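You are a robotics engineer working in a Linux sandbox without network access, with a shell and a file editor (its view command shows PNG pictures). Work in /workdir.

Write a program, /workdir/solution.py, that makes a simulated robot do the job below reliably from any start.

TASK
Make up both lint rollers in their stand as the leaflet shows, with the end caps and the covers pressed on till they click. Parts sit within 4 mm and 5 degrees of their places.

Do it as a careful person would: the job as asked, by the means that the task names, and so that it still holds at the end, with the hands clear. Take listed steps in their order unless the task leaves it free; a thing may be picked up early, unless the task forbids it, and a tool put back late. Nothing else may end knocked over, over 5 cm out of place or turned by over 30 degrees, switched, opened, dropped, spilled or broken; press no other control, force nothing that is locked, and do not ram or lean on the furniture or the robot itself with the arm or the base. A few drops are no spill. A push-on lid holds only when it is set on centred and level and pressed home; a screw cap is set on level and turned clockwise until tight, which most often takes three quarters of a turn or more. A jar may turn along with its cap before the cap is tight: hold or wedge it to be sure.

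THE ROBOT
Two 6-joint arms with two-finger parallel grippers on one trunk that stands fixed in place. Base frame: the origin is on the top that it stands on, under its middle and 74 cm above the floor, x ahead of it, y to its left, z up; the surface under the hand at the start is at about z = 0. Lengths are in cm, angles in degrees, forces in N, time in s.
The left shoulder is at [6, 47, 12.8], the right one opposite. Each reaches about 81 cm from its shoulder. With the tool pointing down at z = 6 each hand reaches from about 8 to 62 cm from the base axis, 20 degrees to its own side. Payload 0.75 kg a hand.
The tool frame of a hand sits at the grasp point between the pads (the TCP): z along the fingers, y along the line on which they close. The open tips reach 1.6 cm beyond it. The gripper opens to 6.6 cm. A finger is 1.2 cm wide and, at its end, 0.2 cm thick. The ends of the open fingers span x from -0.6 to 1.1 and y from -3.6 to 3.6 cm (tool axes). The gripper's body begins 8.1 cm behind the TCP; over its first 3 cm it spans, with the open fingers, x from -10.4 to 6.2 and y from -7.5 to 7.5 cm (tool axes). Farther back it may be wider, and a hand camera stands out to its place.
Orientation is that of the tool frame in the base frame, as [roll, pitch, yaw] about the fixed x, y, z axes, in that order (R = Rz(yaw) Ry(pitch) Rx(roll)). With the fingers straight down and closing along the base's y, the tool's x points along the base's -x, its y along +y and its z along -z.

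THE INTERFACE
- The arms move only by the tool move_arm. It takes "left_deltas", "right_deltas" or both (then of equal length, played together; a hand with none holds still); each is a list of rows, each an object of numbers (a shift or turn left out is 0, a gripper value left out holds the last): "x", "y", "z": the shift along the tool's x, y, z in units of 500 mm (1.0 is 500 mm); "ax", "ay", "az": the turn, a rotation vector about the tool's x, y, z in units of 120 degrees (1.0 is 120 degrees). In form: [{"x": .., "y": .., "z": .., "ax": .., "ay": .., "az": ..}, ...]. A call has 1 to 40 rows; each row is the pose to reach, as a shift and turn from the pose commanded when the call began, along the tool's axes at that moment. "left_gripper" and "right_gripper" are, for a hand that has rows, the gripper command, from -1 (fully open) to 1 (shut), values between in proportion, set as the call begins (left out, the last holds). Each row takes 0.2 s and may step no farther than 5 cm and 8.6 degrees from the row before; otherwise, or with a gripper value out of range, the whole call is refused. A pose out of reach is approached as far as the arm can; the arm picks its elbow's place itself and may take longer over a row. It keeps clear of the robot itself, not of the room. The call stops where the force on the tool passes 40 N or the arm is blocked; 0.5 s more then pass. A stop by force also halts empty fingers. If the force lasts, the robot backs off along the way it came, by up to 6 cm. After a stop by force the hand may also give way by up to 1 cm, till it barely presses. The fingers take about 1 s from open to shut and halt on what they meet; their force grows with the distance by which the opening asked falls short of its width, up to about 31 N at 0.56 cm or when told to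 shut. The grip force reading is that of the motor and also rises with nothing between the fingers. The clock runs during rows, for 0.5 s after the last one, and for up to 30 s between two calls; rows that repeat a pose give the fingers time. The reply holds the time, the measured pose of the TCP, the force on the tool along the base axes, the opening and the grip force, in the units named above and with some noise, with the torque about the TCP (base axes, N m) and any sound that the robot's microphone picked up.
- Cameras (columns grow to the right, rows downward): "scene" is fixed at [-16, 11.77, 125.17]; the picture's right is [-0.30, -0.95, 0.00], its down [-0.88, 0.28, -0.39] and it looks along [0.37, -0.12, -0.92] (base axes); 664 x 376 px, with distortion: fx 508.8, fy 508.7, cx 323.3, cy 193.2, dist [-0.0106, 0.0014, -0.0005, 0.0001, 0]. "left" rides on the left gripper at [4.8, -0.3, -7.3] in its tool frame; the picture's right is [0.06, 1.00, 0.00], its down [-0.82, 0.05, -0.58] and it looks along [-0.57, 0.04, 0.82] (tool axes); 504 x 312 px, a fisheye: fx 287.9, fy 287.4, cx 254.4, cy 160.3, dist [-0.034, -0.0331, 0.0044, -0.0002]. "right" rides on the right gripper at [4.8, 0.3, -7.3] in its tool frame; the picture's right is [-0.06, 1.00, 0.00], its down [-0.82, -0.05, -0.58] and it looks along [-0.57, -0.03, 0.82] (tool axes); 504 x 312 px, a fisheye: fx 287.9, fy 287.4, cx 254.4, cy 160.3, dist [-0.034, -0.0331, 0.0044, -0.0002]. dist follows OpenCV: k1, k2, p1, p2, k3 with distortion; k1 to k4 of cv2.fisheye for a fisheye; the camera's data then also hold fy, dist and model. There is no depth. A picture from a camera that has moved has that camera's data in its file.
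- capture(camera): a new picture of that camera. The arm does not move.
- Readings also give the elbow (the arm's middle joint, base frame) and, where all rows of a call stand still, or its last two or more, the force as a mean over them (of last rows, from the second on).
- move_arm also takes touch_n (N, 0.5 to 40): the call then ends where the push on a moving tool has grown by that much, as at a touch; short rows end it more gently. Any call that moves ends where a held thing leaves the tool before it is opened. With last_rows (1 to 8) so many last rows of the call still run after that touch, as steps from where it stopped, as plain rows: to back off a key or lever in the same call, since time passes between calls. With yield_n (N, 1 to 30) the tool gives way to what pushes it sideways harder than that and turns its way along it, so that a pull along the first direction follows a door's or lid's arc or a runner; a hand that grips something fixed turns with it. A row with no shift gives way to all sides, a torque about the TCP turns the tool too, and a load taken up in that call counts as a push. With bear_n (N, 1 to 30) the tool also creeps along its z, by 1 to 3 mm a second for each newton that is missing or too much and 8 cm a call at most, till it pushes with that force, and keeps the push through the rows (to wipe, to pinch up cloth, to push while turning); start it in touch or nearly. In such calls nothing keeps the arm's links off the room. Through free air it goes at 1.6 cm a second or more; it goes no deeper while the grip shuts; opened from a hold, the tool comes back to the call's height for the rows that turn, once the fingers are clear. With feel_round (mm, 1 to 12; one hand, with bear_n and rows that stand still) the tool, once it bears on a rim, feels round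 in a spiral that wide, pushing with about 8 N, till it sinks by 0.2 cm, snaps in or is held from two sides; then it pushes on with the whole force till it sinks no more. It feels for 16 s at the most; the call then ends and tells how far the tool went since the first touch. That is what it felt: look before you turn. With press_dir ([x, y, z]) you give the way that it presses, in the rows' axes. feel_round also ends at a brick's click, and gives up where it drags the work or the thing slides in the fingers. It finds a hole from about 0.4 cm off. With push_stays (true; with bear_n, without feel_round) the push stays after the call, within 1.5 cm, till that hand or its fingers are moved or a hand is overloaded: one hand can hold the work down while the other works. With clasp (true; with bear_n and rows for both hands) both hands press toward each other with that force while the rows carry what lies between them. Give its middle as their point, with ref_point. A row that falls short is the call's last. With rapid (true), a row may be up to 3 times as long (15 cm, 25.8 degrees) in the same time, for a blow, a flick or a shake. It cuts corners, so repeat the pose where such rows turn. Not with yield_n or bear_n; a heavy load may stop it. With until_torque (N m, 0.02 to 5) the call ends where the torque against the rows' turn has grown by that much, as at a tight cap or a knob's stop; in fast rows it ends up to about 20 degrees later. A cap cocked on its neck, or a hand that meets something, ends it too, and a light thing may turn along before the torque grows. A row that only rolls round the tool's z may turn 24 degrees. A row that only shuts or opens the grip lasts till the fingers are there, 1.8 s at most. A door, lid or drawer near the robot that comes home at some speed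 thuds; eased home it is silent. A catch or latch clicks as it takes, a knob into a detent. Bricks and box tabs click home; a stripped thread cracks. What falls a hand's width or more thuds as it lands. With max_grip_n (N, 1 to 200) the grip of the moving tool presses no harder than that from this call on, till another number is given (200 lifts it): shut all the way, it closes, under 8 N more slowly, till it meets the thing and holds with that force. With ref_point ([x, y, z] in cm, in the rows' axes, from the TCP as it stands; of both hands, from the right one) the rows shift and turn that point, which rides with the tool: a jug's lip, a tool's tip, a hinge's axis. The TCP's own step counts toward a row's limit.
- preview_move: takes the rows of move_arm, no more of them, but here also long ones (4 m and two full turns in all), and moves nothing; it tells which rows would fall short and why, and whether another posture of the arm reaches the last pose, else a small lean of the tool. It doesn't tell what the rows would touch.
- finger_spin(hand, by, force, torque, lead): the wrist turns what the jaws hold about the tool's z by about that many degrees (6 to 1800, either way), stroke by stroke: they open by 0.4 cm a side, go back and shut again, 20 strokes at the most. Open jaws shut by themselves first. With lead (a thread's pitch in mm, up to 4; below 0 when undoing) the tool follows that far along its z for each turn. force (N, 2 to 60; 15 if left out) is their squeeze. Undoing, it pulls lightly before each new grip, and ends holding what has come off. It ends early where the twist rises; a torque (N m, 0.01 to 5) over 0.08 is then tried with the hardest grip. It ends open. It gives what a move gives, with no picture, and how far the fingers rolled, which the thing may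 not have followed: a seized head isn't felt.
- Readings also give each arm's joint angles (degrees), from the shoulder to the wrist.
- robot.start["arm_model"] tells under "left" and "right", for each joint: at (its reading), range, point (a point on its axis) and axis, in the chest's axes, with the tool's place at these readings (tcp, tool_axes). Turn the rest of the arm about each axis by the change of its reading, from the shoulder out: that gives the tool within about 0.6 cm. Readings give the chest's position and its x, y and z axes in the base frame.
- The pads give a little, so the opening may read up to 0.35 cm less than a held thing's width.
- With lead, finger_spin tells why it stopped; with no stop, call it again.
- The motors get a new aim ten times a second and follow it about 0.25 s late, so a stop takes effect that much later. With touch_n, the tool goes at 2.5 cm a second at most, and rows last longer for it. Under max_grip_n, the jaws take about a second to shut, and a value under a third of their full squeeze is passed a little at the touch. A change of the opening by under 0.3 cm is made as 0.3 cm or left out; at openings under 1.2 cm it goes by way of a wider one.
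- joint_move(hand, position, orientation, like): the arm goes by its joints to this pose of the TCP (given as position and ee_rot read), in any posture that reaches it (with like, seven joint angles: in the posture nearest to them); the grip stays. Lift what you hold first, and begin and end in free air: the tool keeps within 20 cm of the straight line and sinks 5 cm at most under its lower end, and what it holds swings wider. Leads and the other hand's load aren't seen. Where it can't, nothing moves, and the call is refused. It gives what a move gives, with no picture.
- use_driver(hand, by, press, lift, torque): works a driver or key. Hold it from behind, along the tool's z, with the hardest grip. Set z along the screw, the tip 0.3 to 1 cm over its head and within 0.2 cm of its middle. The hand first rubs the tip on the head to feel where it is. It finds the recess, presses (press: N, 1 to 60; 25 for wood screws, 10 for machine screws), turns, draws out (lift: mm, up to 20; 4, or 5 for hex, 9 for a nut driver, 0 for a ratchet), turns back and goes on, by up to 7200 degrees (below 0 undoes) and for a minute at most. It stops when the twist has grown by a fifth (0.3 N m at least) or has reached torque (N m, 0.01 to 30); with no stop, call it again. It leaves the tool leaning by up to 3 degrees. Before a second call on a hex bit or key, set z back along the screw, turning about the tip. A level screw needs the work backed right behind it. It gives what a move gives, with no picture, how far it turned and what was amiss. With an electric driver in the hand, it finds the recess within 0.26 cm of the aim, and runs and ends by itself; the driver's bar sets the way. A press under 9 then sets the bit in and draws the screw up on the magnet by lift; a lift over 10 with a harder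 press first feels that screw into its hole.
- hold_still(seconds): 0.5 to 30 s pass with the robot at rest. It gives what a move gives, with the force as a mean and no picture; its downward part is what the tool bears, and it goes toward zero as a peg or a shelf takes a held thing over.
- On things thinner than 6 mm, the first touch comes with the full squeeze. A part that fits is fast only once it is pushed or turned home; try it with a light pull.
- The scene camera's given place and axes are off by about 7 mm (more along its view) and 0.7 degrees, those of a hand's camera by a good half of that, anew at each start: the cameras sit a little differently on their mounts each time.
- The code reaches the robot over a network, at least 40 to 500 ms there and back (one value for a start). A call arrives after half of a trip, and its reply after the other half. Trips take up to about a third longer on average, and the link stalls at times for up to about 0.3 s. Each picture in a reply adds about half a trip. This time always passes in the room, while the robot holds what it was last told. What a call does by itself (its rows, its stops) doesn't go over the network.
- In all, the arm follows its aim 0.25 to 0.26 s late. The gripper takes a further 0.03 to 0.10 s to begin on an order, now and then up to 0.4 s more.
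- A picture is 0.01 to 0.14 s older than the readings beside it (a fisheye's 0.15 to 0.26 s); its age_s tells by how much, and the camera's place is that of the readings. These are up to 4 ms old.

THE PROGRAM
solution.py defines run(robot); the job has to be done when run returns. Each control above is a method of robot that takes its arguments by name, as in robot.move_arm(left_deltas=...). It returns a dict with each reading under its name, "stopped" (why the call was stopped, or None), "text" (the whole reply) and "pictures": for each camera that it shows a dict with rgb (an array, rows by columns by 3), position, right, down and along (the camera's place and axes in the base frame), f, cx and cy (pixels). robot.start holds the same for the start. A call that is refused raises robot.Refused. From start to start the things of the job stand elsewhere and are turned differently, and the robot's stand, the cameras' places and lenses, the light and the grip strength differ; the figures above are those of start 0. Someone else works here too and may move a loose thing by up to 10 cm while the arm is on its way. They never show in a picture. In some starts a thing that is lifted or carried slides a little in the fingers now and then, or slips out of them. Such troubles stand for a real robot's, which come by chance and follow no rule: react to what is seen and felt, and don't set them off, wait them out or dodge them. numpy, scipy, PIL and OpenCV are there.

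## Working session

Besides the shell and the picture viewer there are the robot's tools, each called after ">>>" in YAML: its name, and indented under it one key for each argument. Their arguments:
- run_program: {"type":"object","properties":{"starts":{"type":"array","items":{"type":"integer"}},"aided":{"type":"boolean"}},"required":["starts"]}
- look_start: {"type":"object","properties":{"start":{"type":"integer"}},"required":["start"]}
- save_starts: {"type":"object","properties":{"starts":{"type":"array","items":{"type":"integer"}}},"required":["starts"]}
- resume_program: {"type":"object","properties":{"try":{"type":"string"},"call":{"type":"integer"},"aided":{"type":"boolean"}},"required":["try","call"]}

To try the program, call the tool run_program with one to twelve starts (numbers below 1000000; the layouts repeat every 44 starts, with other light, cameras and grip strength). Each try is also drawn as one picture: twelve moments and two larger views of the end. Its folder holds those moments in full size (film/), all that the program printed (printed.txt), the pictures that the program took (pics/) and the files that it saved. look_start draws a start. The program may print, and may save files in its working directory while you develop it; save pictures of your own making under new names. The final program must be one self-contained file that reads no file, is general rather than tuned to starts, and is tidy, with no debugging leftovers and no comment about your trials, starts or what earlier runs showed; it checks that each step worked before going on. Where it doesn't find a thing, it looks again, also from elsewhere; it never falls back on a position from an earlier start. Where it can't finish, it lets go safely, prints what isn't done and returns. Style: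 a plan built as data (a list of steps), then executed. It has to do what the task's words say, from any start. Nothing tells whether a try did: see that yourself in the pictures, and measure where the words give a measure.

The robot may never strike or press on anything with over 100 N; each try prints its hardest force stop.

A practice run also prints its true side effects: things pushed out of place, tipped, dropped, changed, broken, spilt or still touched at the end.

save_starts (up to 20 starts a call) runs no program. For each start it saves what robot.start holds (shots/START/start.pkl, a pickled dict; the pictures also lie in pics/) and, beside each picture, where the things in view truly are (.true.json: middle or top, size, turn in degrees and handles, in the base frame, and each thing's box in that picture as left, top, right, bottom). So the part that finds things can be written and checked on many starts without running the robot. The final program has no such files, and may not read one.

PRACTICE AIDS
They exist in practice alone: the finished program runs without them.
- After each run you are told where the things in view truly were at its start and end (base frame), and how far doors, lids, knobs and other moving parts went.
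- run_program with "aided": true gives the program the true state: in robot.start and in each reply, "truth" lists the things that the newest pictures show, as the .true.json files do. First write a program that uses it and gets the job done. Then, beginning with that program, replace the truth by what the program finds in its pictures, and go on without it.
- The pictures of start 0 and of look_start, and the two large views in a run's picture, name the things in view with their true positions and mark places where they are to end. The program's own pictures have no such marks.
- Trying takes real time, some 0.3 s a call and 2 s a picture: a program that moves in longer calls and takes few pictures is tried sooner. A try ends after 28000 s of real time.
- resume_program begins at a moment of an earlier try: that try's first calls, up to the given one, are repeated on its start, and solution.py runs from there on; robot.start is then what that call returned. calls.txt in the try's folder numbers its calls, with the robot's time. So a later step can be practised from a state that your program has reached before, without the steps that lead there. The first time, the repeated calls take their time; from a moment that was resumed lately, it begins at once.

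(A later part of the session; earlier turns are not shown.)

View /workdir/my/a.png

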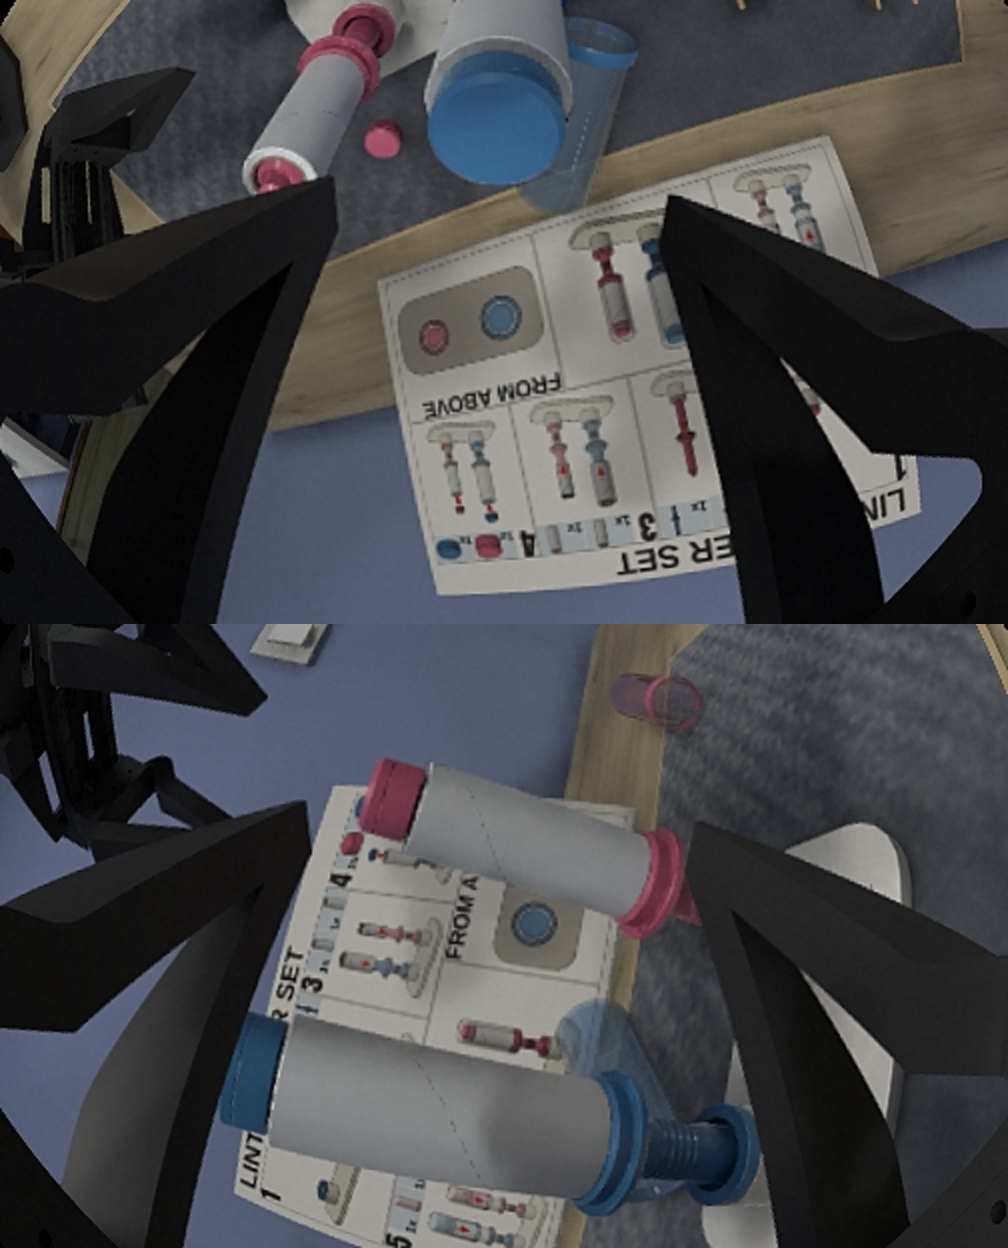

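>>> run_program:
  starts: [73,74,75,76,77,78,79,80,81,82,85,86]
  aided: true

```text
start 73: the program crashed; ended at 835 s after 634 calls; force stops 0; side effects: none; picture: runs/026_start73/film.png
truly, at the start (base frame, cm): large roller handle middle [32.3, 25.9, 4.2], turned -90.0 degrees; large sticky roll middle [29.8, -20.7, 5.8], turned -68.0 degrees; small roller handle middle [31.3, 15.9, 4.2], turned -90.0 degrees; small sticky roll middle [19.3, -27.5, 4.8], turned 74.0 degrees; large end cap middle [48.1, -2.4, 1.6], turned 121.0 degrees; large roller cover middle [40.2, -14.0, 3.4], turned 94.0 degrees; small end cap middle [40.9, -3.0, 1.6], turned 61.0 degrees; small roller cover middle [40.3, -27.1, 2.9], turned -155.0 degrees; lint roller stand middle [29.5, -1.0, 3.3], turned -90.0 degrees; lint roller board middle [32.5, -1.0, 2.2], turned -90.0 degrees; lint roller leaflet middle [62.0, -1.0, 13.3], turned -90.0 degrees
truly, at the end (base frame, cm): large roller handle middle [30.1, 3.8, 12.3], turned 174.0 degrees; large sticky roll middle [30.2, 3.7, 16.6], turned -177.0 degrees; small roller handle middle [30.1, -5.8, 11.3], turned 139.0 degrees; small sticky roll middle [30.1, -5.8, 15.6], turned 124.0 degrees; large end cap middle [30.1, 3.8, 22.5], turned 161.0 degrees; large roller cover middle [36.6, -13.9, 3.4], turned 178.0 degrees; small end cap middle [30.1, -5.8, 20.5], turned -100.0 degrees; small roller cover middle [39.0, -25.7, 2.9], turned 134.0 degrees; lint roller stand middle [29.5, -1.0, 3.3], turned -90.0 degrees; lint roller board middle [32.5, -1.0, 2.2], turned -90.0 degrees; lint roller leaflet middle [62.0, -1.0, 13.3], turned -90.0 degrees
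LEFT t=834 ['set the large cover in its place', 'press the large cover on till it clicks', 'set the small cover in its place', 'press the small cover on till it clicks', 'stand the roller with the large cover upright', 'stand the roller with the small cover up
Traceback (most recent call last):
  File "solution.py", line 3, in run
    def run(robot): dev.whole(robot)
                    ~~~~~~~~~^^^^^^^
  File "/workdir/dev.py", line 118, in whole
    try: M.execute(c,plan)
         ~~~~~~~~~^^^^^^^^
  File "/workdir/main.py", line 1624, in execute
    step.action(cell, step.part)
    ~~~~~~~~~~~^^^^^^^^^^^^^^^^^
  File "/workdir/dev.py", line 116, in act
    checkpoint('begin '+st.text); f(cell,part)
                                  ~^^^^^^^^^^^
  File "/workdir/main.py", line 1505, in set_in_place
    if other.may_roll and norm(other.middle - part.middle) < 25:
                                              ^^^^^^^^^^^
  File "/workdir/main.py", line 360, in middle
    return place(self.world, self.length / 2 * Z)
  File "/workdir/main.py", line 61, in place
    return np.asarray(points, float) @ np.swapaxes(pose[..., :3, :3], -1, -2) + (
                                                   ~~~~^^^^^^^^^^^^^
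TypeError: 'NoneType' object is not subscriptable

start 74: the program crashed; ended at 865 s after 586 calls; force stops 0; side effects: none; picture: runs/026_start74/film.png
truly, at the start (base frame, cm): large roller handle middle [32.3, 26.0, 4.2], turned -90.0 degrees; large sticky roll middle [16.9, -6.6, 5.8], turned 117.0 degrees; small roller handle middle [31.3, 15.9, 4.2], turned -90.0 degrees; small sticky roll middle [20.7, -31.5, 4.8], turned 176.0 degrees; large end cap middle [46.6, -7.6, 1.6], turned -100.0 degrees; large roller cover middle [41.0, -17.6, 3.4], turned -118.0 degrees; small end cap middle [46.5, 18.5, 1.6], turned -176.0 degrees; small roller cover middle [40.5, -34.1, 2.9], turned 176.0 degrees; lint roller stand middle [29.5, -1.0, 3.3], turned -90.0 degrees; lint roller board middle [32.5, -1.0, 2.2], turned -90.0 degrees; lint roller leaflet middle [62.0, -1.0, 13.3], turned -90.0 degrees
truly, at the end (base frame, cm): large roller handle middle [30.1, 3.8, 12.3], turned 135.0 degrees; large sticky roll middle [30.1, 3.9, 16.6], turned 110.0 degrees; small roller handle middle [30.1, -5.8, 11.3], turned 136.0 degrees; small sticky roll middle [30.1, -5.8, 15.6], turned -128.0 degrees; large end cap middle [30.1, 3.8, 22.5], turned -126.0 degrees; large roller cover middle [37.0, -15.9, 3.4], turned 157.0 degrees; small end cap middle [30.1, -5.8, 20.5], turned 145.0 degrees; small roller cover middle [40.5, -32.2, 2.9], turned 90.0 degrees; lint roller stand middle [29.5, -1.0, 3.3], turned -90.0 degrees; lint roller board middle [32.5, -1.0, 2.2], turned -90.0 degrees; lint roller leaflet middle [62.0, -1.0, 13.3], turned -90.0 degrees
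LEFT t=865 ['set the large cover in its place', 'press the large cover on till it clicks', 'set the small cover in its place', 'press the small cover on till it clicks', 'stand the roller with the large cover upright', 'stand the roller with the small cover up
Traceback (most recent call last):
  File "solution.py", line 3, in run
    def run(robot): dev.whole(robot)
                    ~~~~~~~~~^^^^^^^
  File "/workdir/dev.py", line 118, in whole
    try: M.execute(c,plan)
         ~~~~~~~~~^^^^^^^^
  File "/workdir/main.py", line 1624, in execute
    step.action(cell, step.part)
    ~~~~~~~~~~~^^^^^^^^^^^^^^^^^
  File "/workdir/dev.py", line 116, in act
    checkpoint('begin '+st.text); f(cell,part)
                                  ~^^^^^^^^^^^
  File "/workdir/main.py", line 1505, in set_in_place
    if other.may_roll and norm(other.middle - part.middle) < 25:
                                              ^^^^^^^^^^^
  File "/workdir/main.py", line 360, in middle
    return place(self.world, self.length / 2 * Z)
  File "/workdir/main.py", line 61, in place
    return np.asarray(points, float) @ np.swapaxes(pose[..., :3, :3], -1, -2) + (
                                                   ~~~~^^^^^^^^^^^^^
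TypeError: 'NoneType' object is not subscriptable

start 75: the program crashed; ended at 838 s after 644 calls; force stops 0; side effects: none; picture: runs/026_start75/film.png
truly, at the start (base frame, cm): large roller handle middle [32.3, 25.9, 4.2], turned -90.0 degrees; large sticky roll middle [18.5, 7.5, 5.8], turned 169.0 degrees; small roller handle middle [31.3, 15.9, 4.2], turned -90.0 degrees; small sticky roll middle [22.8, -31.1, 4.8], turned -107.0 degrees; large end cap middle [47.5, 1.6, 1.6], turned 178.0 degrees; large roller cover middle [41.3, 6.0, 3.4], turned -103.0 degrees; small end cap middle [39.4, -2.6, 1.6], turned 95.0 degrees; small roller cover middle [17.6, -15.7, 2.9], turned -135.0 degrees; lint roller stand middle [29.5, -1.0, 3.3], turned -90.0 degrees; lint roller board middle [32.5, -1.0, 2.2], turned -90.0 degrees; lint roller leaflet middle [62.0, -1.0, 13.3], turned -90.0 degrees
truly, at the end (base frame, cm): large roller handle middle [30.1, 3.8, 12.3], turned 173.0 degrees; large sticky roll middle [30.0, 3.8, 16.6], turned -178.0 degrees; small roller handle middle [30.1, -5.8, 11.3], turned 135.0 degrees; small sticky roll middle [30.1, -5.9, 15.6], turned -106.0 degrees; large end cap middle [30.1, 3.8, 22.5], turned -127.0 degrees; large roller cover middle [37.4, 6.5, 3.4], turned 173.0 degrees; small end cap middle [30.1, -5.8, 20.5], turned -19.0 degrees; small roller cover middle [17.2, -15.4, 2.9], turned 144.0 degrees; lint roller stand middle [29.5, -1.0, 3.3], turned -90.0 degrees; lint roller board middle [32.5, -1.0, 2.2], turned -90.0 degrees; lint roller leaflet middle [62.0, -1.0, 13.3], turned -90.0 degrees
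LEFT t=838 ['set the large cover in its place', 'press the large cover on till it clicks', 'set the small cover in its place', 'press the small cover on till it clicks', 'stand the roller with the large cover upright', 'stand the roller with the small cover up
Traceback (most recent call last):
  File "solution.py", line 3, in run
    def run(robot): dev.whole(robot)
                    ~~~~~~~~~^^^^^^^
  File "/workdir/dev.py", line 118, in whole
    try: M.execute(c,plan)
         ~~~~~~~~~^^^^^^^^
  File "/workdir/main.py", line 1624, in execute
    step.action(cell, step.part)
    ~~~~~~~~~~~^^^^^^^^^^^^^^^^^
  File "/workdir/dev.py", line 116, in act
    checkpoint('begin '+st.text); f(cell,part)
                                  ~^^^^^^^^^^^
  File "/workdir/main.py", line 1505, in set_in_place
    if other.may_roll and norm(other.middle - part.middle) < 25:
                                              ^^^^^^^^^^^
  File "/workdir/main.py", line 360, in middle
    return place(self.world, self.length / 2 * Z)
  File "/workdir/main.py", line 61, in place
    return np.asarray(points, float) @ np.swapaxes(pose[..., :3, :3], -1, -2) + (
                                                   ~~~~^^^^^^^^^^^^^
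TypeError: 'NoneType' object is not subscriptable

start 76: the program crashed; ended at 944 s after 725 calls; force stops 0; side effects: none; picture: runs/026_start76/film.png
truly, at the start (base frame, cm): large roller handle middle [32.3, 26.0, 4.2], turned -90.0 degrees; large sticky roll middle [27.9, -22.4, 5.8], turned -65.0 degrees; small roller handle middle [31.3, 15.9, 4.2], turned -90.0 degrees; small sticky roll middle [16.8, -25.9, 4.8], turned 116.0 degrees; large end cap middle [41.4, 0.2, 1.6], turned -176.0 degrees; large roller cover middle [41.1, -17.1, 3.4], turned -165.0 degrees; small end cap middle [44.7, -8.5, 1.6], turned 31.0 degrees; small roller cover middle [29.7, -15.4, 2.9], turned -175.0 degrees; lint roller stand middle [29.5, -1.0, 3.3], turned -90.0 degrees; lint roller board middle [32.5, -1.0, 2.2], turned -90.0 degrees; lint roller leaflet middle [62.0, -1.0, 13.3], turned -90.0 degrees
truly, at the end (base frame, cm): large roller handle middle [30.1, 3.8, 12.3], turned 170.0 degrees; large sticky roll middle [30.1, 3.8, 16.6], turned -170.0 degrees; small roller handle middle [30.1, -5.8, 11.3], turned 139.0 degrees; small sticky roll middle [30.1, -5.8, 15.6], turned 151.0 degrees; large end cap middle [30.1, 3.8, 22.5], turned -101.0 degrees; large roller cover middle [41.2, -17.5, 3.4], turned -74.0 degrees; small end cap middle [30.1, -5.8, 20.5], turned 29.0 degrees; small roller cover middle [29.2, -14.4, 2.9], turned 117.0 degrees; lint roller stand middle [29.5, -1.0, 3.3], turned -90.0 degrees; lint roller board middle [32.5, -1.0, 2.2], turned -90.0 degrees; lint roller leaflet middle [62.0, -1.0, 13.3], turned -90.0 degrees
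Could not set the large cap in its place: the large cap cannot be put in as it is held.
Could not set the large cap in its place: the large cap cannot be put in as it is held.
LEFT t=944 ['set the large cover in its place', 'press the large cover on till it clicks', 'set the small cover in its place', 'press the small cover on till it clicks', 'stand the roller with the large cover upright', 'stand the roller with the small cover up
Traceback (most recent call last):
  File "solution.py", line 3, in run
    def run(robot): dev.whole(robot)
                    ~~~~~~~~~^^^^^^^
  File "/workdir/dev.py", line 118, in whole
    try: M.execute(c,plan)
         ~~~~~~~~~^^^^^^^^
  File "/workdir/main.py", line 1624, in execute
    step.action(cell, step.part)
    ~~~~~~~~~~~^^^^^^^^^^^^^^^^^
  File "/workdir/dev.py", line 116, in act
    checkpoint('begin '+st.text); f(cell,part)
                                  ~^^^^^^^^^^^
  File "/workdir/main.py", line 1505, in set_in_place
    if other.may_roll and norm(other.middle - part.middle) < 25:
                                              ^^^^^^^^^^^
  File "/workdir/main.py", line 360, in middle
    return place(self.world, self.length / 2 * Z)
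  File "/workdir/main.py", line 61, in place
    return np.asarray(points, float) @ np.swapaxes(pose[..., :3, :3], -1, -2) + (
                                                   ~~~~^^^^^^^^^^^^^
TypeError: 'NoneType' object is not subscriptable

start 77: the program crashed; ended at 782 s after 604 calls; force stops 0; side effects: none; picture: runs/026_start77/film.png
truly, at the start (base frame, cm): large roller handle middle [32.3, 25.9, 4.2], turned -90.0 degrees; large sticky roll middle [17.8, -8.0, 5.8], turned 90.0 degrees; small roller handle middle [31.3, 15.9, 4.2], turned -90.0 degrees; small sticky roll middle [22.9, -30.8, 4.8], turned 92.0 degrees; large end cap middle [38.0, 9.2, 1.6], turned 162.0 degrees; large roller cover middle [34.1, -21.4, 3.4], turned 125.0 degrees; small end cap middle [46.3, -10.8, 1.6], turned -32.0 degrees; small roller cover middle [34.8, -33.8, 2.9], turned 147.0 degrees; lint roller stand middle [29.5, -1.0, 3.3], turned -90.0 degrees; lint roller board middle [32.5, -1.0, 2.2], turned -90.0 degrees; lint roller leaflet middle [62.0, -1.0, 13.3], turned -90.0 degrees
truly, at the end (base frame, cm): large roller handle middle [30.1, 3.8, 12.3], turned 179.0 degrees; large sticky roll middle [30.1, 3.8, 16.6], turned 140.0 degrees; small roller handle middle [30.1, -5.8, 11.3], turned -128.0 degrees; small sticky roll middle [30.1, -5.8, 15.6], turned 157.0 degrees; large end cap middle [30.1, 3.8, 22.5], turned -101.0 degrees; large roller cover middle [31.5, -18.1, 3.4], turned 128.0 degrees; small end cap middle [30.1, -5.8, 20.5], turned -12.0 degrees; small roller cover middle [34.4, -33.8, 2.9], turned 179.0 degrees; lint roller board middle [32.5, -1.0, 2.2], turned -90.0 degrees; lint roller stand middle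 [29.5, -1.0, 3.3], turned -90.0 degrees; lint roller leaflet middle [62.0, -1.0, 13.3], turned -90.0 degrees
Could not set the small handle in its place: the small handle did not go on.
LEFT t=782 ['set the large cover in its place', 'press the large cover on till it clicks', 'set the small cover in its place', 'press the small cover on till it clicks', 'stand the roller with the large cover upright', 'stand the roller with the small cover up
Traceback (most recent call last):
  File "solution.py", line 3, in run
    def run(robot): dev.whole(robot)
                    ~~~~~~~~~^^^^^^^
  File "/workdir/dev.py", line 118, in whole
    try: M.execute(c,plan)
         ~~~~~~~~~^^^^^^^^
  File "/workdir/main.py", line 1624, in execute
    step.action(cell, step.part)
    ~~~~~~~~~~~^^^^^^^^^^^^^^^^^
  File "/workdir/dev.py", line 116, in act
    checkpoint('begin '+st.text); f(cell,part)
                                  ~^^^^^^^^^^^
  File "/workdir/main.py", line 1505, in set_in_place
    if other.may_roll and norm(other.middle - part.middle) < 25:
                                              ^^^^^^^^^^^
  File "/workdir/main.py", line 360, in middle
    return place(self.world, self.length / 2 * Z)
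  File "/workdir/main.py", line 61, in place
    return np.asarray(points, float) @ np.swapaxes(pose[..., :3, :3], -1, -2) + (
                                                   ~~~~^^^^^^^^^^^^^
TypeError: 'NoneType' object is not subscriptable

start 78: the program crashed; ended at 755 s after 582 calls; force stops 0; side effects: none; picture: runs/026_start78/film.png
truly, at the start (base frame, cm): large roller handle middle [32.3, 26.0, 4.2], turned -90.0 degrees; large sticky roll middle [17.8, -4.5, 5.8], turned 165.0 degrees; small roller handle middle [31.3, 15.9, 4.2], turned -90.0 degrees; small sticky roll middle [27.8, -36.7, 4.8], turned -14.0 degrees; large end cap middle [46.1, 16.3, 1.6], turned 152.0 degrees; large roller cover middle [39.1, -13.5, 3.4], turned -79.0 degrees; small end cap middle [45.8, -10.0, 1.6], turned 94.0 degrees; small roller cover middle [16.6, -24.5, 2.9], turned 167.0 degrees; lint roller stand middle [29.5, -1.0, 3.3], turned -90.0 degrees; lint roller board middle [32.5, -1.0, 2.2], turned -90.0 degrees; lint roller leaflet middle [61.9, -1.2, 13.3], turned -89.0 degrees
truly, at the end (base frame, cm): large roller handle middle [30.1, 3.8, 12.3], turned 168.0 degrees; large sticky roll middle [30.0, 3.8, 16.6], turned -150.0 degrees; small roller handle middle [30.1, -5.8, 11.3], turned 143.0 degrees; small sticky roll middle [30.2, -5.8, 15.6], turned -14.0 degrees; large end cap middle [30.1, 3.8, 22.5], turned 165.0 degrees; large roller cover middle [40.5, -13.1, 3.4], turned 17.0 degrees; small end cap middle [30.1, -5.8, 20.5], turned -76.0 degrees; small roller cover middle [16.5, -24.9, 2.9], turned -105.0 degrees; lint roller stand middle [29.5, -1.0, 3.3], turned -90.0 degrees; lint roller board middle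 [32.5, -1.0, 2.2], turned -90.0 degrees; lint roller leaflet middle [61.9, -1.2, 13.3], turned -89.0 degrees
LEFT t=755 ['set the large cover in its place', 'press the large cover on till it clicks', 'set the small cover in its place', 'press the small cover on till it clicks', 'stand the roller with the large cover upright', 'stand the roller with the small cover up
Traceback (most recent call last):
  File "solution.py", line 3, in run
    def run(robot): dev.whole(robot)
                    ~~~~~~~~~^^^^^^^
  File "/workdir/dev.py", line 118, in whole
    try: M.execute(c,plan)
         ~~~~~~~~~^^^^^^^^
  File "/workdir/main.py", line 1624, in execute
    step.action(cell, step.part)
    ~~~~~~~~~~~^^^^^^^^^^^^^^^^^
  File "/workdir/dev.py", line 116, in act
    checkpoint('begin '+st.text); f(cell,part)
                                  ~^^^^^^^^^^^
  File "/workdir/main.py", line 1505, in set_in_place
    if other.may_roll and norm(other.middle - part.middle) < 25:
                                              ^^^^^^^^^^^
  File "/workdir/main.py", line 360, in middle
    return place(self.world, self.length / 2 * Z)
  File "/workdir/main.py", line 61, in place
    return np.asarray(points, float) @ np.swapaxes(pose[..., :3, :3], -1, -2) + (
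                                                   ~~~~^^^^^^^^^^^^^
TypeError: 'NoneType' object is not subscriptable

start 79: the program crashed; ended at 889 s after 691 calls; force stops 0; side effects: none; picture: runs/026_start79/film.png
truly, at the start (base frame, cm): large roller handle middle [32.3, 25.9, 4.2], turned -90.0 degrees; large sticky roll middle [29.1, -28.8, 5.8], turned 2.0 degrees; small roller handle middle [31.3, 15.9, 4.2], turned -90.0 degrees; small sticky roll middle [20.5, -30.2, 4.8], turned -80.0 degrees; large end cap middle [38.7, -11.1, 1.6], turned 84.0 degrees; large roller cover middle [40.7, -18.4, 3.4], turned -81.0 degrees; small end cap middle [49.3, -5.5, 1.3], turned 73.0 degrees; small roller cover middle [37.9, -34.9, 2.9], turned 154.0 degrees; lint roller stand middle [29.5, -1.0, 3.3], turned -90.0 degrees; lint roller board middle [32.5, -1.0, 2.2], turned -90.0 degrees; lint roller leaflet middle [62.0, -1.0, 13.3], turned -90.0 degrees
truly, at the end (base frame, cm): large roller handle middle [30.1, 3.8, 12.3], turned 163.0 degrees; large sticky roll middle [30.0, 3.7, 16.6], turned -107.0 degrees; small roller handle middle [30.0, -5.8, 11.3], turned 132.0 degrees; small sticky roll middle [30.1, -5.9, 15.6], turned -79.0 degrees; large end cap middle [30.1, 3.8, 22.5], turned 19.0 degrees; large roller cover middle [39.9, -22.5, 3.4], turned -101.0 degrees; small end cap middle [30.0, -5.8, 20.5], turned 143.0 degrees; small roller cover middle [37.5, -34.9, 2.9], turned 180.0 degrees; lint roller stand middle [29.5, -1.0, 3.3], turned -90.0 degrees; lint roller board middle [32.5, -1.0, 2.2], turned -90.0 degrees; lint roller leaflet middle [62.0, -1.0, 13.3], turned -90.0 degrees
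Could not set the large handle in its place: the large handle has left the fingers.
Could not set the large handle in its place: the large handle has left the fingers.
LEFT t=888 ['set the large cover in its place', 'press the large cover on till it clicks', 'set the small cover in its place', 'press the small cover on till it clicks', 'stand the roller with the large cover upright', 'stand the roller with the small cover up
Traceback (most recent call last):
  File "solution.py", line 3, in run
    def run(robot): dev.whole(robot)
                    ~~~~~~~~~^^^^^^^
  File "/workdir/dev.py", line 118, in whole
    try: M.execute(c,plan)
         ~~~~~~~~~^^^^^^^^
  File "/workdir/main.py", line 1624, in execute
    step.action(cell, step.part)
    ~~~~~~~~~~~^^^^^^^^^^^^^^^^^
  File "/workdir/dev.py", line 116, in act
    checkpoint('begin '+st.text); f(cell,part)
                                  ~^^^^^^^^^^^
  File "/workdir/main.py", line 1505, in set_in_place
    if other.may_roll and norm(other.middle - part.middle) < 25:
                                              ^^^^^^^^^^^
  File "/workdir/main.py", line 360, in middle
    return place(self.world, self.length / 2 * Z)
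  File "/workdir/main.py", line 61, in place
    return np.asarray(points, float) @ np.swapaxes(pose[..., :3, :3], -1, -2) + (
                                                   ~~~~^^^^^^^^^^^^^
TypeError: 'NoneType' object is not subscriptable

start 80: the program crashed; ended at 907 s after 604 calls; force stops 0; side effects: none; picture: runs/026_start80/film.png
truly, at the start (base frame, cm): large roller handle middle [32.3, 26.0, 4.2], turned -90.0 degrees; large sticky roll middle [30.6, -30.7, 5.8], turned -110.0 degrees; small roller handle middle [31.3, 15.9, 4.2], turned -90.0 degrees; small sticky roll middle [23.8, -31.9, 4.8], turned -138.0 degrees; large end cap middle [46.0, 7.0, 1.6], turned -100.0 degrees; large roller cover middle [43.6, -3.3, 3.4], turned 4.0 degrees; small end cap middle [48.2, -15.9, 1.6], turned -158.0 degrees; small roller cover middle [46.5, -26.0, 2.9], turned 156.0 degrees; lint roller stand middle [29.5, -1.0, 3.3], turned -90.0 degrees; lint roller board middle [32.5, -1.0, 2.2], turned -90.0 degrees; lint roller leaflet middle [62.0, -1.0, 13.3], turned -90.0 degrees
truly, at the end (base frame, cm): large roller handle middle [30.1, 3.8, 12.3], turned 138.0 degrees; large sticky roll middle [30.2, 3.7, 16.6], turned 155.0 degrees; small roller handle middle [30.1, -5.8, 11.3], turned 139.0 degrees; small sticky roll middle [30.1, -5.8, 15.6], turned -138.0 degrees; large end cap middle [30.1, 3.8, 22.5], turned -51.0 degrees; large roller cover middle [43.6, -1.7, 3.4], turned 92.0 degrees; small end cap middle [30.1, -5.8, 20.5], turned 16.0 degrees; small roller cover middle [45.9, -25.7, 2.9], turned 156.0 degrees; lint roller stand middle [29.5, -1.0, 3.3], turned -90.0 degrees; lint roller board middle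 [32.5, -1.0, 2.2], turned -90.0 degrees; lint roller leaflet middle [62.0, -1.0, 13.3], turned -90.0 degrees
LEFT t=906 ['set the large cover in its place', 'press the large cover on till it clicks', 'set the small cover in its place', 'press the small cover on till it clicks', 'stand the roller with the large cover upright', 'stand the roller with the small cover up
Traceback (most recent call last):
  File "solution.py", line 3, in run
    def run(robot): dev.whole(robot)
                    ~~~~~~~~~^^^^^^^
  File "/workdir/dev.py", line 118, in whole
    try: M.execute(c,plan)
         ~~~~~~~~~^^^^^^^^
  File "/workdir/main.py", line 1624, in execute
    step.action(cell, step.part)
    ~~~~~~~~~~~^^^^^^^^^^^^^^^^^
  File "/workdir/dev.py", line 116, in act
    checkpoint('begin '+st.text); f(cell,part)
                                  ~^^^^^^^^^^^
  File "/workdir/main.py", line 1505, in set_in_place
    if other.may_roll and norm(other.middle - part.middle) < 25:
                                              ^^^^^^^^^^^
  File "/workdir/main.py", line 360, in middle
    return place(self.world, self.length / 2 * Z)
  File "/workdir/main.py", line 61, in place
    return np.asarray(points, float) @ np.swapaxes(pose[..., :3, :3], -1, -2) + (
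                                                   ~~~~^^^^^^^^^^^^^
TypeError: 'NoneType' object is not subscriptable

start 81: the program crashed; ended at 881 s after 616 calls; force stops 0; side effects: none; picture: runs/026_start81/film.png
truly, at the start (base frame, cm): large roller handle middle [32.3, 26.0, 4.2], turned -90.0 degrees; large sticky roll middle [32.4, -27.8, 5.8], turned 6.0 degrees; small roller handle middle [31.3, 15.9, 4.2], turned -90.0 degrees; small sticky roll middle [21.6, -28.1, 4.8], turned -166.0 degrees; large end cap middle [45.3, 11.5, 1.6], turned -115.0 degrees; large roller cover middle [44.3, -2.3, 3.4], turned -135.0 degrees; small end cap middle [46.1, -20.7, 1.6], turned -40.0 degrees; small roller cover middle [30.2, -36.9, 2.9], turned -96.0 degrees; lint roller stand middle [29.5, -1.0, 3.3], turned -90.0 degrees; lint roller board middle [32.5, -1.0, 2.2], turned -90.0 degrees; lint roller leaflet middle [62.0, -1.0, 13.3], turned -90.0 degrees
truly, at the end (base frame, cm): large roller handle middle [30.1, 3.8, 12.3], turned 172.0 degrees; large sticky roll middle [30.1, 3.8, 16.6], turned -79.0 degrees; small roller handle middle [30.1, -5.8, 11.3], turned 137.0 degrees; small sticky roll middle [30.1, -5.8, 15.6], turned -124.0 degrees; large end cap middle [30.1, 3.8, 22.5], turned -170.0 degrees; large roller cover middle [41.1, 0.5, 3.4], turned 139.0 degrees; small end cap middle [30.1, -5.8, 20.5], turned 144.0 degrees; small roller cover middle [29.8, -36.9, 2.9], turned 178.0 degrees; lint roller stand middle [29.5, -1.0, 3.3], turned -90.0 degrees; lint roller board middle [32.5, -1.0, 2.2], turned -90.0 degrees; lint roller leaflet middle [62.0, -1.0, 13.3], turned -90.0 degrees
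LEFT t=881 ['set the large cover in its place', 'press the large cover on till it clicks', 'set the small cover in its place', 'press the small cover on till it clicks', 'stand the roller with the large cover upright', 'stand the roller with the small cover up
Traceback (most recent call last):
  File "solution.py", line 3, in run
    def run(robot): dev.whole(robot)
                    ~~~~~~~~~^^^^^^^
  File "/workdir/dev.py", line 118, in whole
    try: M.execute(c,plan)
         ~~~~~~~~~^^^^^^^^
  File "/workdir/main.py", line 1624, in execute
    step.action(cell, step.part)
    ~~~~~~~~~~~^^^^^^^^^^^^^^^^^
  File "/workdir/dev.py", line 116, in act
    checkpoint('begin '+st.text); f(cell,part)
                                  ~^^^^^^^^^^^
  File "/workdir/main.py", line 1505, in set_in_place
    if other.may_roll and norm(other.middle - part.middle) < 25:
                                              ^^^^^^^^^^^
  File "/workdir/main.py", line 360, in middle
    return place(self.world, self.length / 2 * Z)
  File "/workdir/main.py", line 61, in place
    return np.asarray(points, float) @ np.swapaxes(pose[..., :3, :3], -1, -2) + (
                                                   ~~~~^^^^^^^^^^^^^
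TypeError: 'NoneType' object is not subscriptable

start 82: the program crashed; ended at 849 s after 650 calls; force stops 0; side effects: none; picture: runs/026_start82/film.png
truly, at the start (base frame, cm): large roller handle middle [32.3, 25.9, 4.2], turned -90.0 degrees; large sticky roll middle [22.8, -15.2, 5.8], turned 87.0 degrees; small roller handle middle [31.3, 15.9, 4.2], turned -90.0 degrees; small sticky roll middle [21.1, -33.2, 4.8], turned 108.0 degrees; large end cap middle [45.3, 16.4, 1.6], turned -98.0 degrees; large roller cover middle [38.6, -7.9, 3.4], turned 90.0 degrees; small end cap middle [39.9, 3.9, 1.6], turned 55.0 degrees; small roller cover middle [25.5, -24.1, 2.9], turned -173.0 degrees; lint roller stand middle [29.5, -1.0, 3.3], turned -90.0 degrees; lint roller board middle [32.5, -1.0, 2.2], turned -90.0 degrees; lint roller leaflet middle [62.0, -1.0, 13.3], turned -90.0 degrees
truly, at the end (base frame, cm): large roller handle middle [30.1, 3.8, 12.3], turned 147.0 degrees; large sticky roll middle [30.0, 3.8, 16.6], turned 111.0 degrees; small roller handle middle [30.1, -5.8, 11.3], turned 150.0 degrees; small sticky roll middle [30.1, -5.8, 15.6], turned 108.0 degrees; large end cap middle [30.1, 3.8, 22.5], turned -53.0 degrees; large roller cover middle [37.0, -7.7, 3.4], turned 174.0 degrees; small end cap middle [30.1, -5.8, 20.5], turned -94.0 degrees; small roller cover middle [24.6, -22.4, 2.9], turned 118.0 degrees; lint roller stand middle [29.5, -1.0, 3.3], turned -90.0 degrees; lint roller board middle [32.5, -1.0, 2.2], turned -90.0 degrees; lint roller leaflet middle [62.0, -1.0, 13.3], turned -90.0 degrees
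Could not set the large handle in its place: the large handle has left the fingers.
Could not set the small cap in its place: the left arm cannot reach that far.
LEFT t=848 ['set the large cover in its place', 'press the large cover on till it clicks', 'set the small cover in its place', 'press the small cover on till it clicks', 'stand the roller with the large cover upright', 'stand the roller with the small cover up
Traceback (most recent call last):
  File "solution.py", line 3, in run
    def run(robot): dev.whole(robot)
                    ~~~~~~~~~^^^^^^^
  File "/workdir/dev.py", line 118, in whole
    try: M.execute(c,plan)
         ~~~~~~~~~^^^^^^^^
  File "/workdir/main.py", line 1624, in execute
    step.action(cell, step.part)
    ~~~~~~~~~~~^^^^^^^^^^^^^^^^^
  File "/workdir/dev.py", line 116, in act
    checkpoint('begin '+st.text); f(cell,part)
                                  ~^^^^^^^^^^^
  File "/workdir/main.py", line 1505, in set_in_place
    if other.may_roll and norm(other.middle - part.middle) < 25:
                                              ^^^^^^^^^^^
  File "/workdir/main.py", line 360, in middle
    return place(self.world, self.length / 2 * Z)
  File "/workdir/main.py", line 61, in place
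    return np.asarray(points, float) @ np.swapaxes(pose[..., :3, :3], -1, -2) + (
                                                   ~~~~^^^^^^^^^^^^^
TypeError: 'NoneType' object is not subscriptable

start 85: the program crashed; ended at 869 s after 657 calls; force stops 0; side effects: none; picture: runs/026_start85/film.png
truly, at the start (base frame, cm): large roller handle middle [32.3, 25.9, 4.2], turned -90.0 degrees; large sticky roll middle [33.0, -27.0, 5.8], turned 29.0 degrees; small roller handle middle [31.3, 15.9, 4.2], turned -90.0 degrees; small sticky roll middle [23.3, -28.8, 4.8], turned 85.0 degrees; large end cap middle [45.4, 17.7, 1.6], turned 162.0 degrees; large roller cover middle [40.9, -5.8, 3.4], turned -152.0 degrees; small end cap middle [48.4, -1.5, 1.6], turned -17.0 degrees; small roller cover middle [47.7, -25.3, 2.9], turned 169.0 degrees; lint roller stand middle [29.5, -1.0, 3.3], turned -90.0 degrees; lint roller board middle [32.5, -1.0, 2.2], turned -90.0 degrees; lint roller leaflet middle [62.0, -1.0, 13.3], turned -90.0 degrees
truly, at the end (base frame, cm): large roller handle middle [30.1, 3.8, 12.3], turned -179.0 degrees; large sticky roll middle [30.1, 3.8, 16.6], turned 119.0 degrees; small roller handle middle [30.1, -5.8, 11.3], turned -126.0 degrees; small sticky roll middle [30.0, -5.8, 15.6], turned -40.0 degrees; large end cap middle [30.1, 3.8, 22.5], turned 63.0 degrees; large roller cover middle [41.1, -5.7, 3.4], turned 32.0 degrees; small end cap middle [30.1, -5.8, 20.5], turned 33.0 degrees; small roller cover middle [46.8, -25.0, 2.9], turned 165.0 degrees; lint roller stand middle [29.5, -1.0, 3.3], turned -90.0 degrees; lint roller board middle [32.5, -1.0, 2.2], turned -90.0 degrees; lint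 roller leaflet middle [62.0, -1.0, 13.3], turned -90.0 degrees
Could not set the large handle in its place: the large handle has left the fingers.
LEFT t=869 ['set the large cover in its place', 'press the large cover on till it clicks', 'set the small cover in its place', 'press the small cover on till it clicks', 'stand the roller with the large cover upright', 'stand the roller with the small cover up
Traceback (most recent call last):
  File "solution.py", line 3, in run
    def run(robot): dev.whole(robot)
                    ~~~~~~~~~^^^^^^^
  File "/workdir/dev.py", line 118, in whole
    try: M.execute(c,plan)
         ~~~~~~~~~^^^^^^^^
  File "/workdir/main.py", line 1624, in execute
    step.action(cell, step.part)
    ~~~~~~~~~~~^^^^^^^^^^^^^^^^^
  File "/workdir/dev.py", line 116, in act
    checkpoint('begin '+st.text); f(cell,part)
                                  ~^^^^^^^^^^^
  File "/workdir/main.py", line 1505, in set_in_place
    if other.may_roll and norm(other.middle - part.middle) < 25:
                                              ^^^^^^^^^^^
  File "/workdir/main.py", line 360, in middle
    return place(self.world, self.length / 2 * Z)
  File "/workdir/main.py", line 61, in place
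    return np.asarray(points, float) @ np.swapaxes(pose[..., :3, :3], -1, -2) + (
                                                   ~~~~^^^^^^^^^^^^^
TypeError: 'NoneType' object is not subscriptable

start 86: the program crashed; ended at 992 s after 647 calls; force stops 0; side effects: none; picture: runs/026_start86/film.png
truly, at the start (base frame, cm): large roller handle middle [32.3, 21.0, 4.2], turned -90.0 degrees; large sticky roll middle [18.9, -20.4, 5.8], turned -144.0 degrees; small roller handle middle [31.3, 10.9, 4.2], turned -90.0 degrees; small sticky roll middle [17.6, -38.3, 4.8], turned 142.0 degrees; large end cap middle [43.4, -20.0, 1.6], turned 176.0 degrees; large roller cover middle [40.3, -8.8, 3.4], turned 62.0 degrees; small end cap middle [46.8, 3.6, 1.6], turned 21.0 degrees; small roller cover middle [45.6, -33.2, 2.9], turned 146.0 degrees; lint roller stand middle [29.5, -6.0, 3.3], turned -90.0 degrees; lint roller board middle [32.5, -6.0, 2.2], turned -90.0 degrees; lint roller leaflet middle [62.0, -4.9, 13.3], turned -89.0 degrees
truly, at the end (base frame, cm): large roller handle middle [30.1, -1.2, 12.3], turned -179.0 degrees; large sticky roll middle [30.2, -1.2, 16.6], turned -129.0 degrees; small roller handle middle [30.1, -10.8, 11.3], turned 154.0 degrees; small sticky roll middle [30.1, -10.9, 15.6], turned -93.0 degrees; large end cap middle [30.1, -1.2, 22.5], turned 81.0 degrees; large roller cover middle [40.0, -8.6, 3.4], turned 145.0 degrees; small end cap middle [30.1, -10.8, 20.5], turned -39.0 degrees; small roller cover middle [47.5, -32.3, 2.9], turned 26.0 degrees; lint roller stand middle [29.5, -6.0, 3.3], turned -90.0 degrees; lint roller board middle [32.5, -6.0, 2.2], turned -90.0 degrees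; lint roller leaflet middle [62.0, -4.9, 13.3], turned -89.0 degrees
Could not set the large handle in its place: the large handle has left the fingers.
LEFT t=991 ['set the large cover in its place', 'press the large cover on till it clicks', 'set the small cover in its place', 'press the small cover on till it clicks', 'stand the roller with the large cover upright', 'stand the roller with the small cover up
Traceback (most recent call last):
  File "solution.py", line 3, in run
    def run(robot): dev.whole(robot)
                    ~~~~~~~~~^^^^^^^
  File "/workdir/dev.py", line 118, in whole
    try: M.execute(c,plan)
         ~~~~~~~~~^^^^^^^^
  File "/workdir/main.py", line 1624, in execute
    step.action(cell, step.part)
    ~~~~~~~~~~~^^^^^^^^^^^^^^^^^
  File "/workdir/dev.py", line 116, in act
    checkpoint('begin '+st.text); f(cell,part)
                                  ~^^^^^^^^^^^
  File "/workdir/main.py", line 1505, in set_in_place
    if other.may_roll and norm(other.middle - part.middle) < 25:
                                              ^^^^^^^^^^^
  File "/workdir/main.py", line 360, in middle
    return place(self.world, self.length / 2 * Z)
  File "/workdir/main.py", line 61, in place
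    return np.asarray(points, float) @ np.swapaxes(pose[..., :3, :3], -1, -2) + (
                                                   ~~~~^^^^^^^^^^^^^
TypeError: 'NoneType' object is not subscriptable
```

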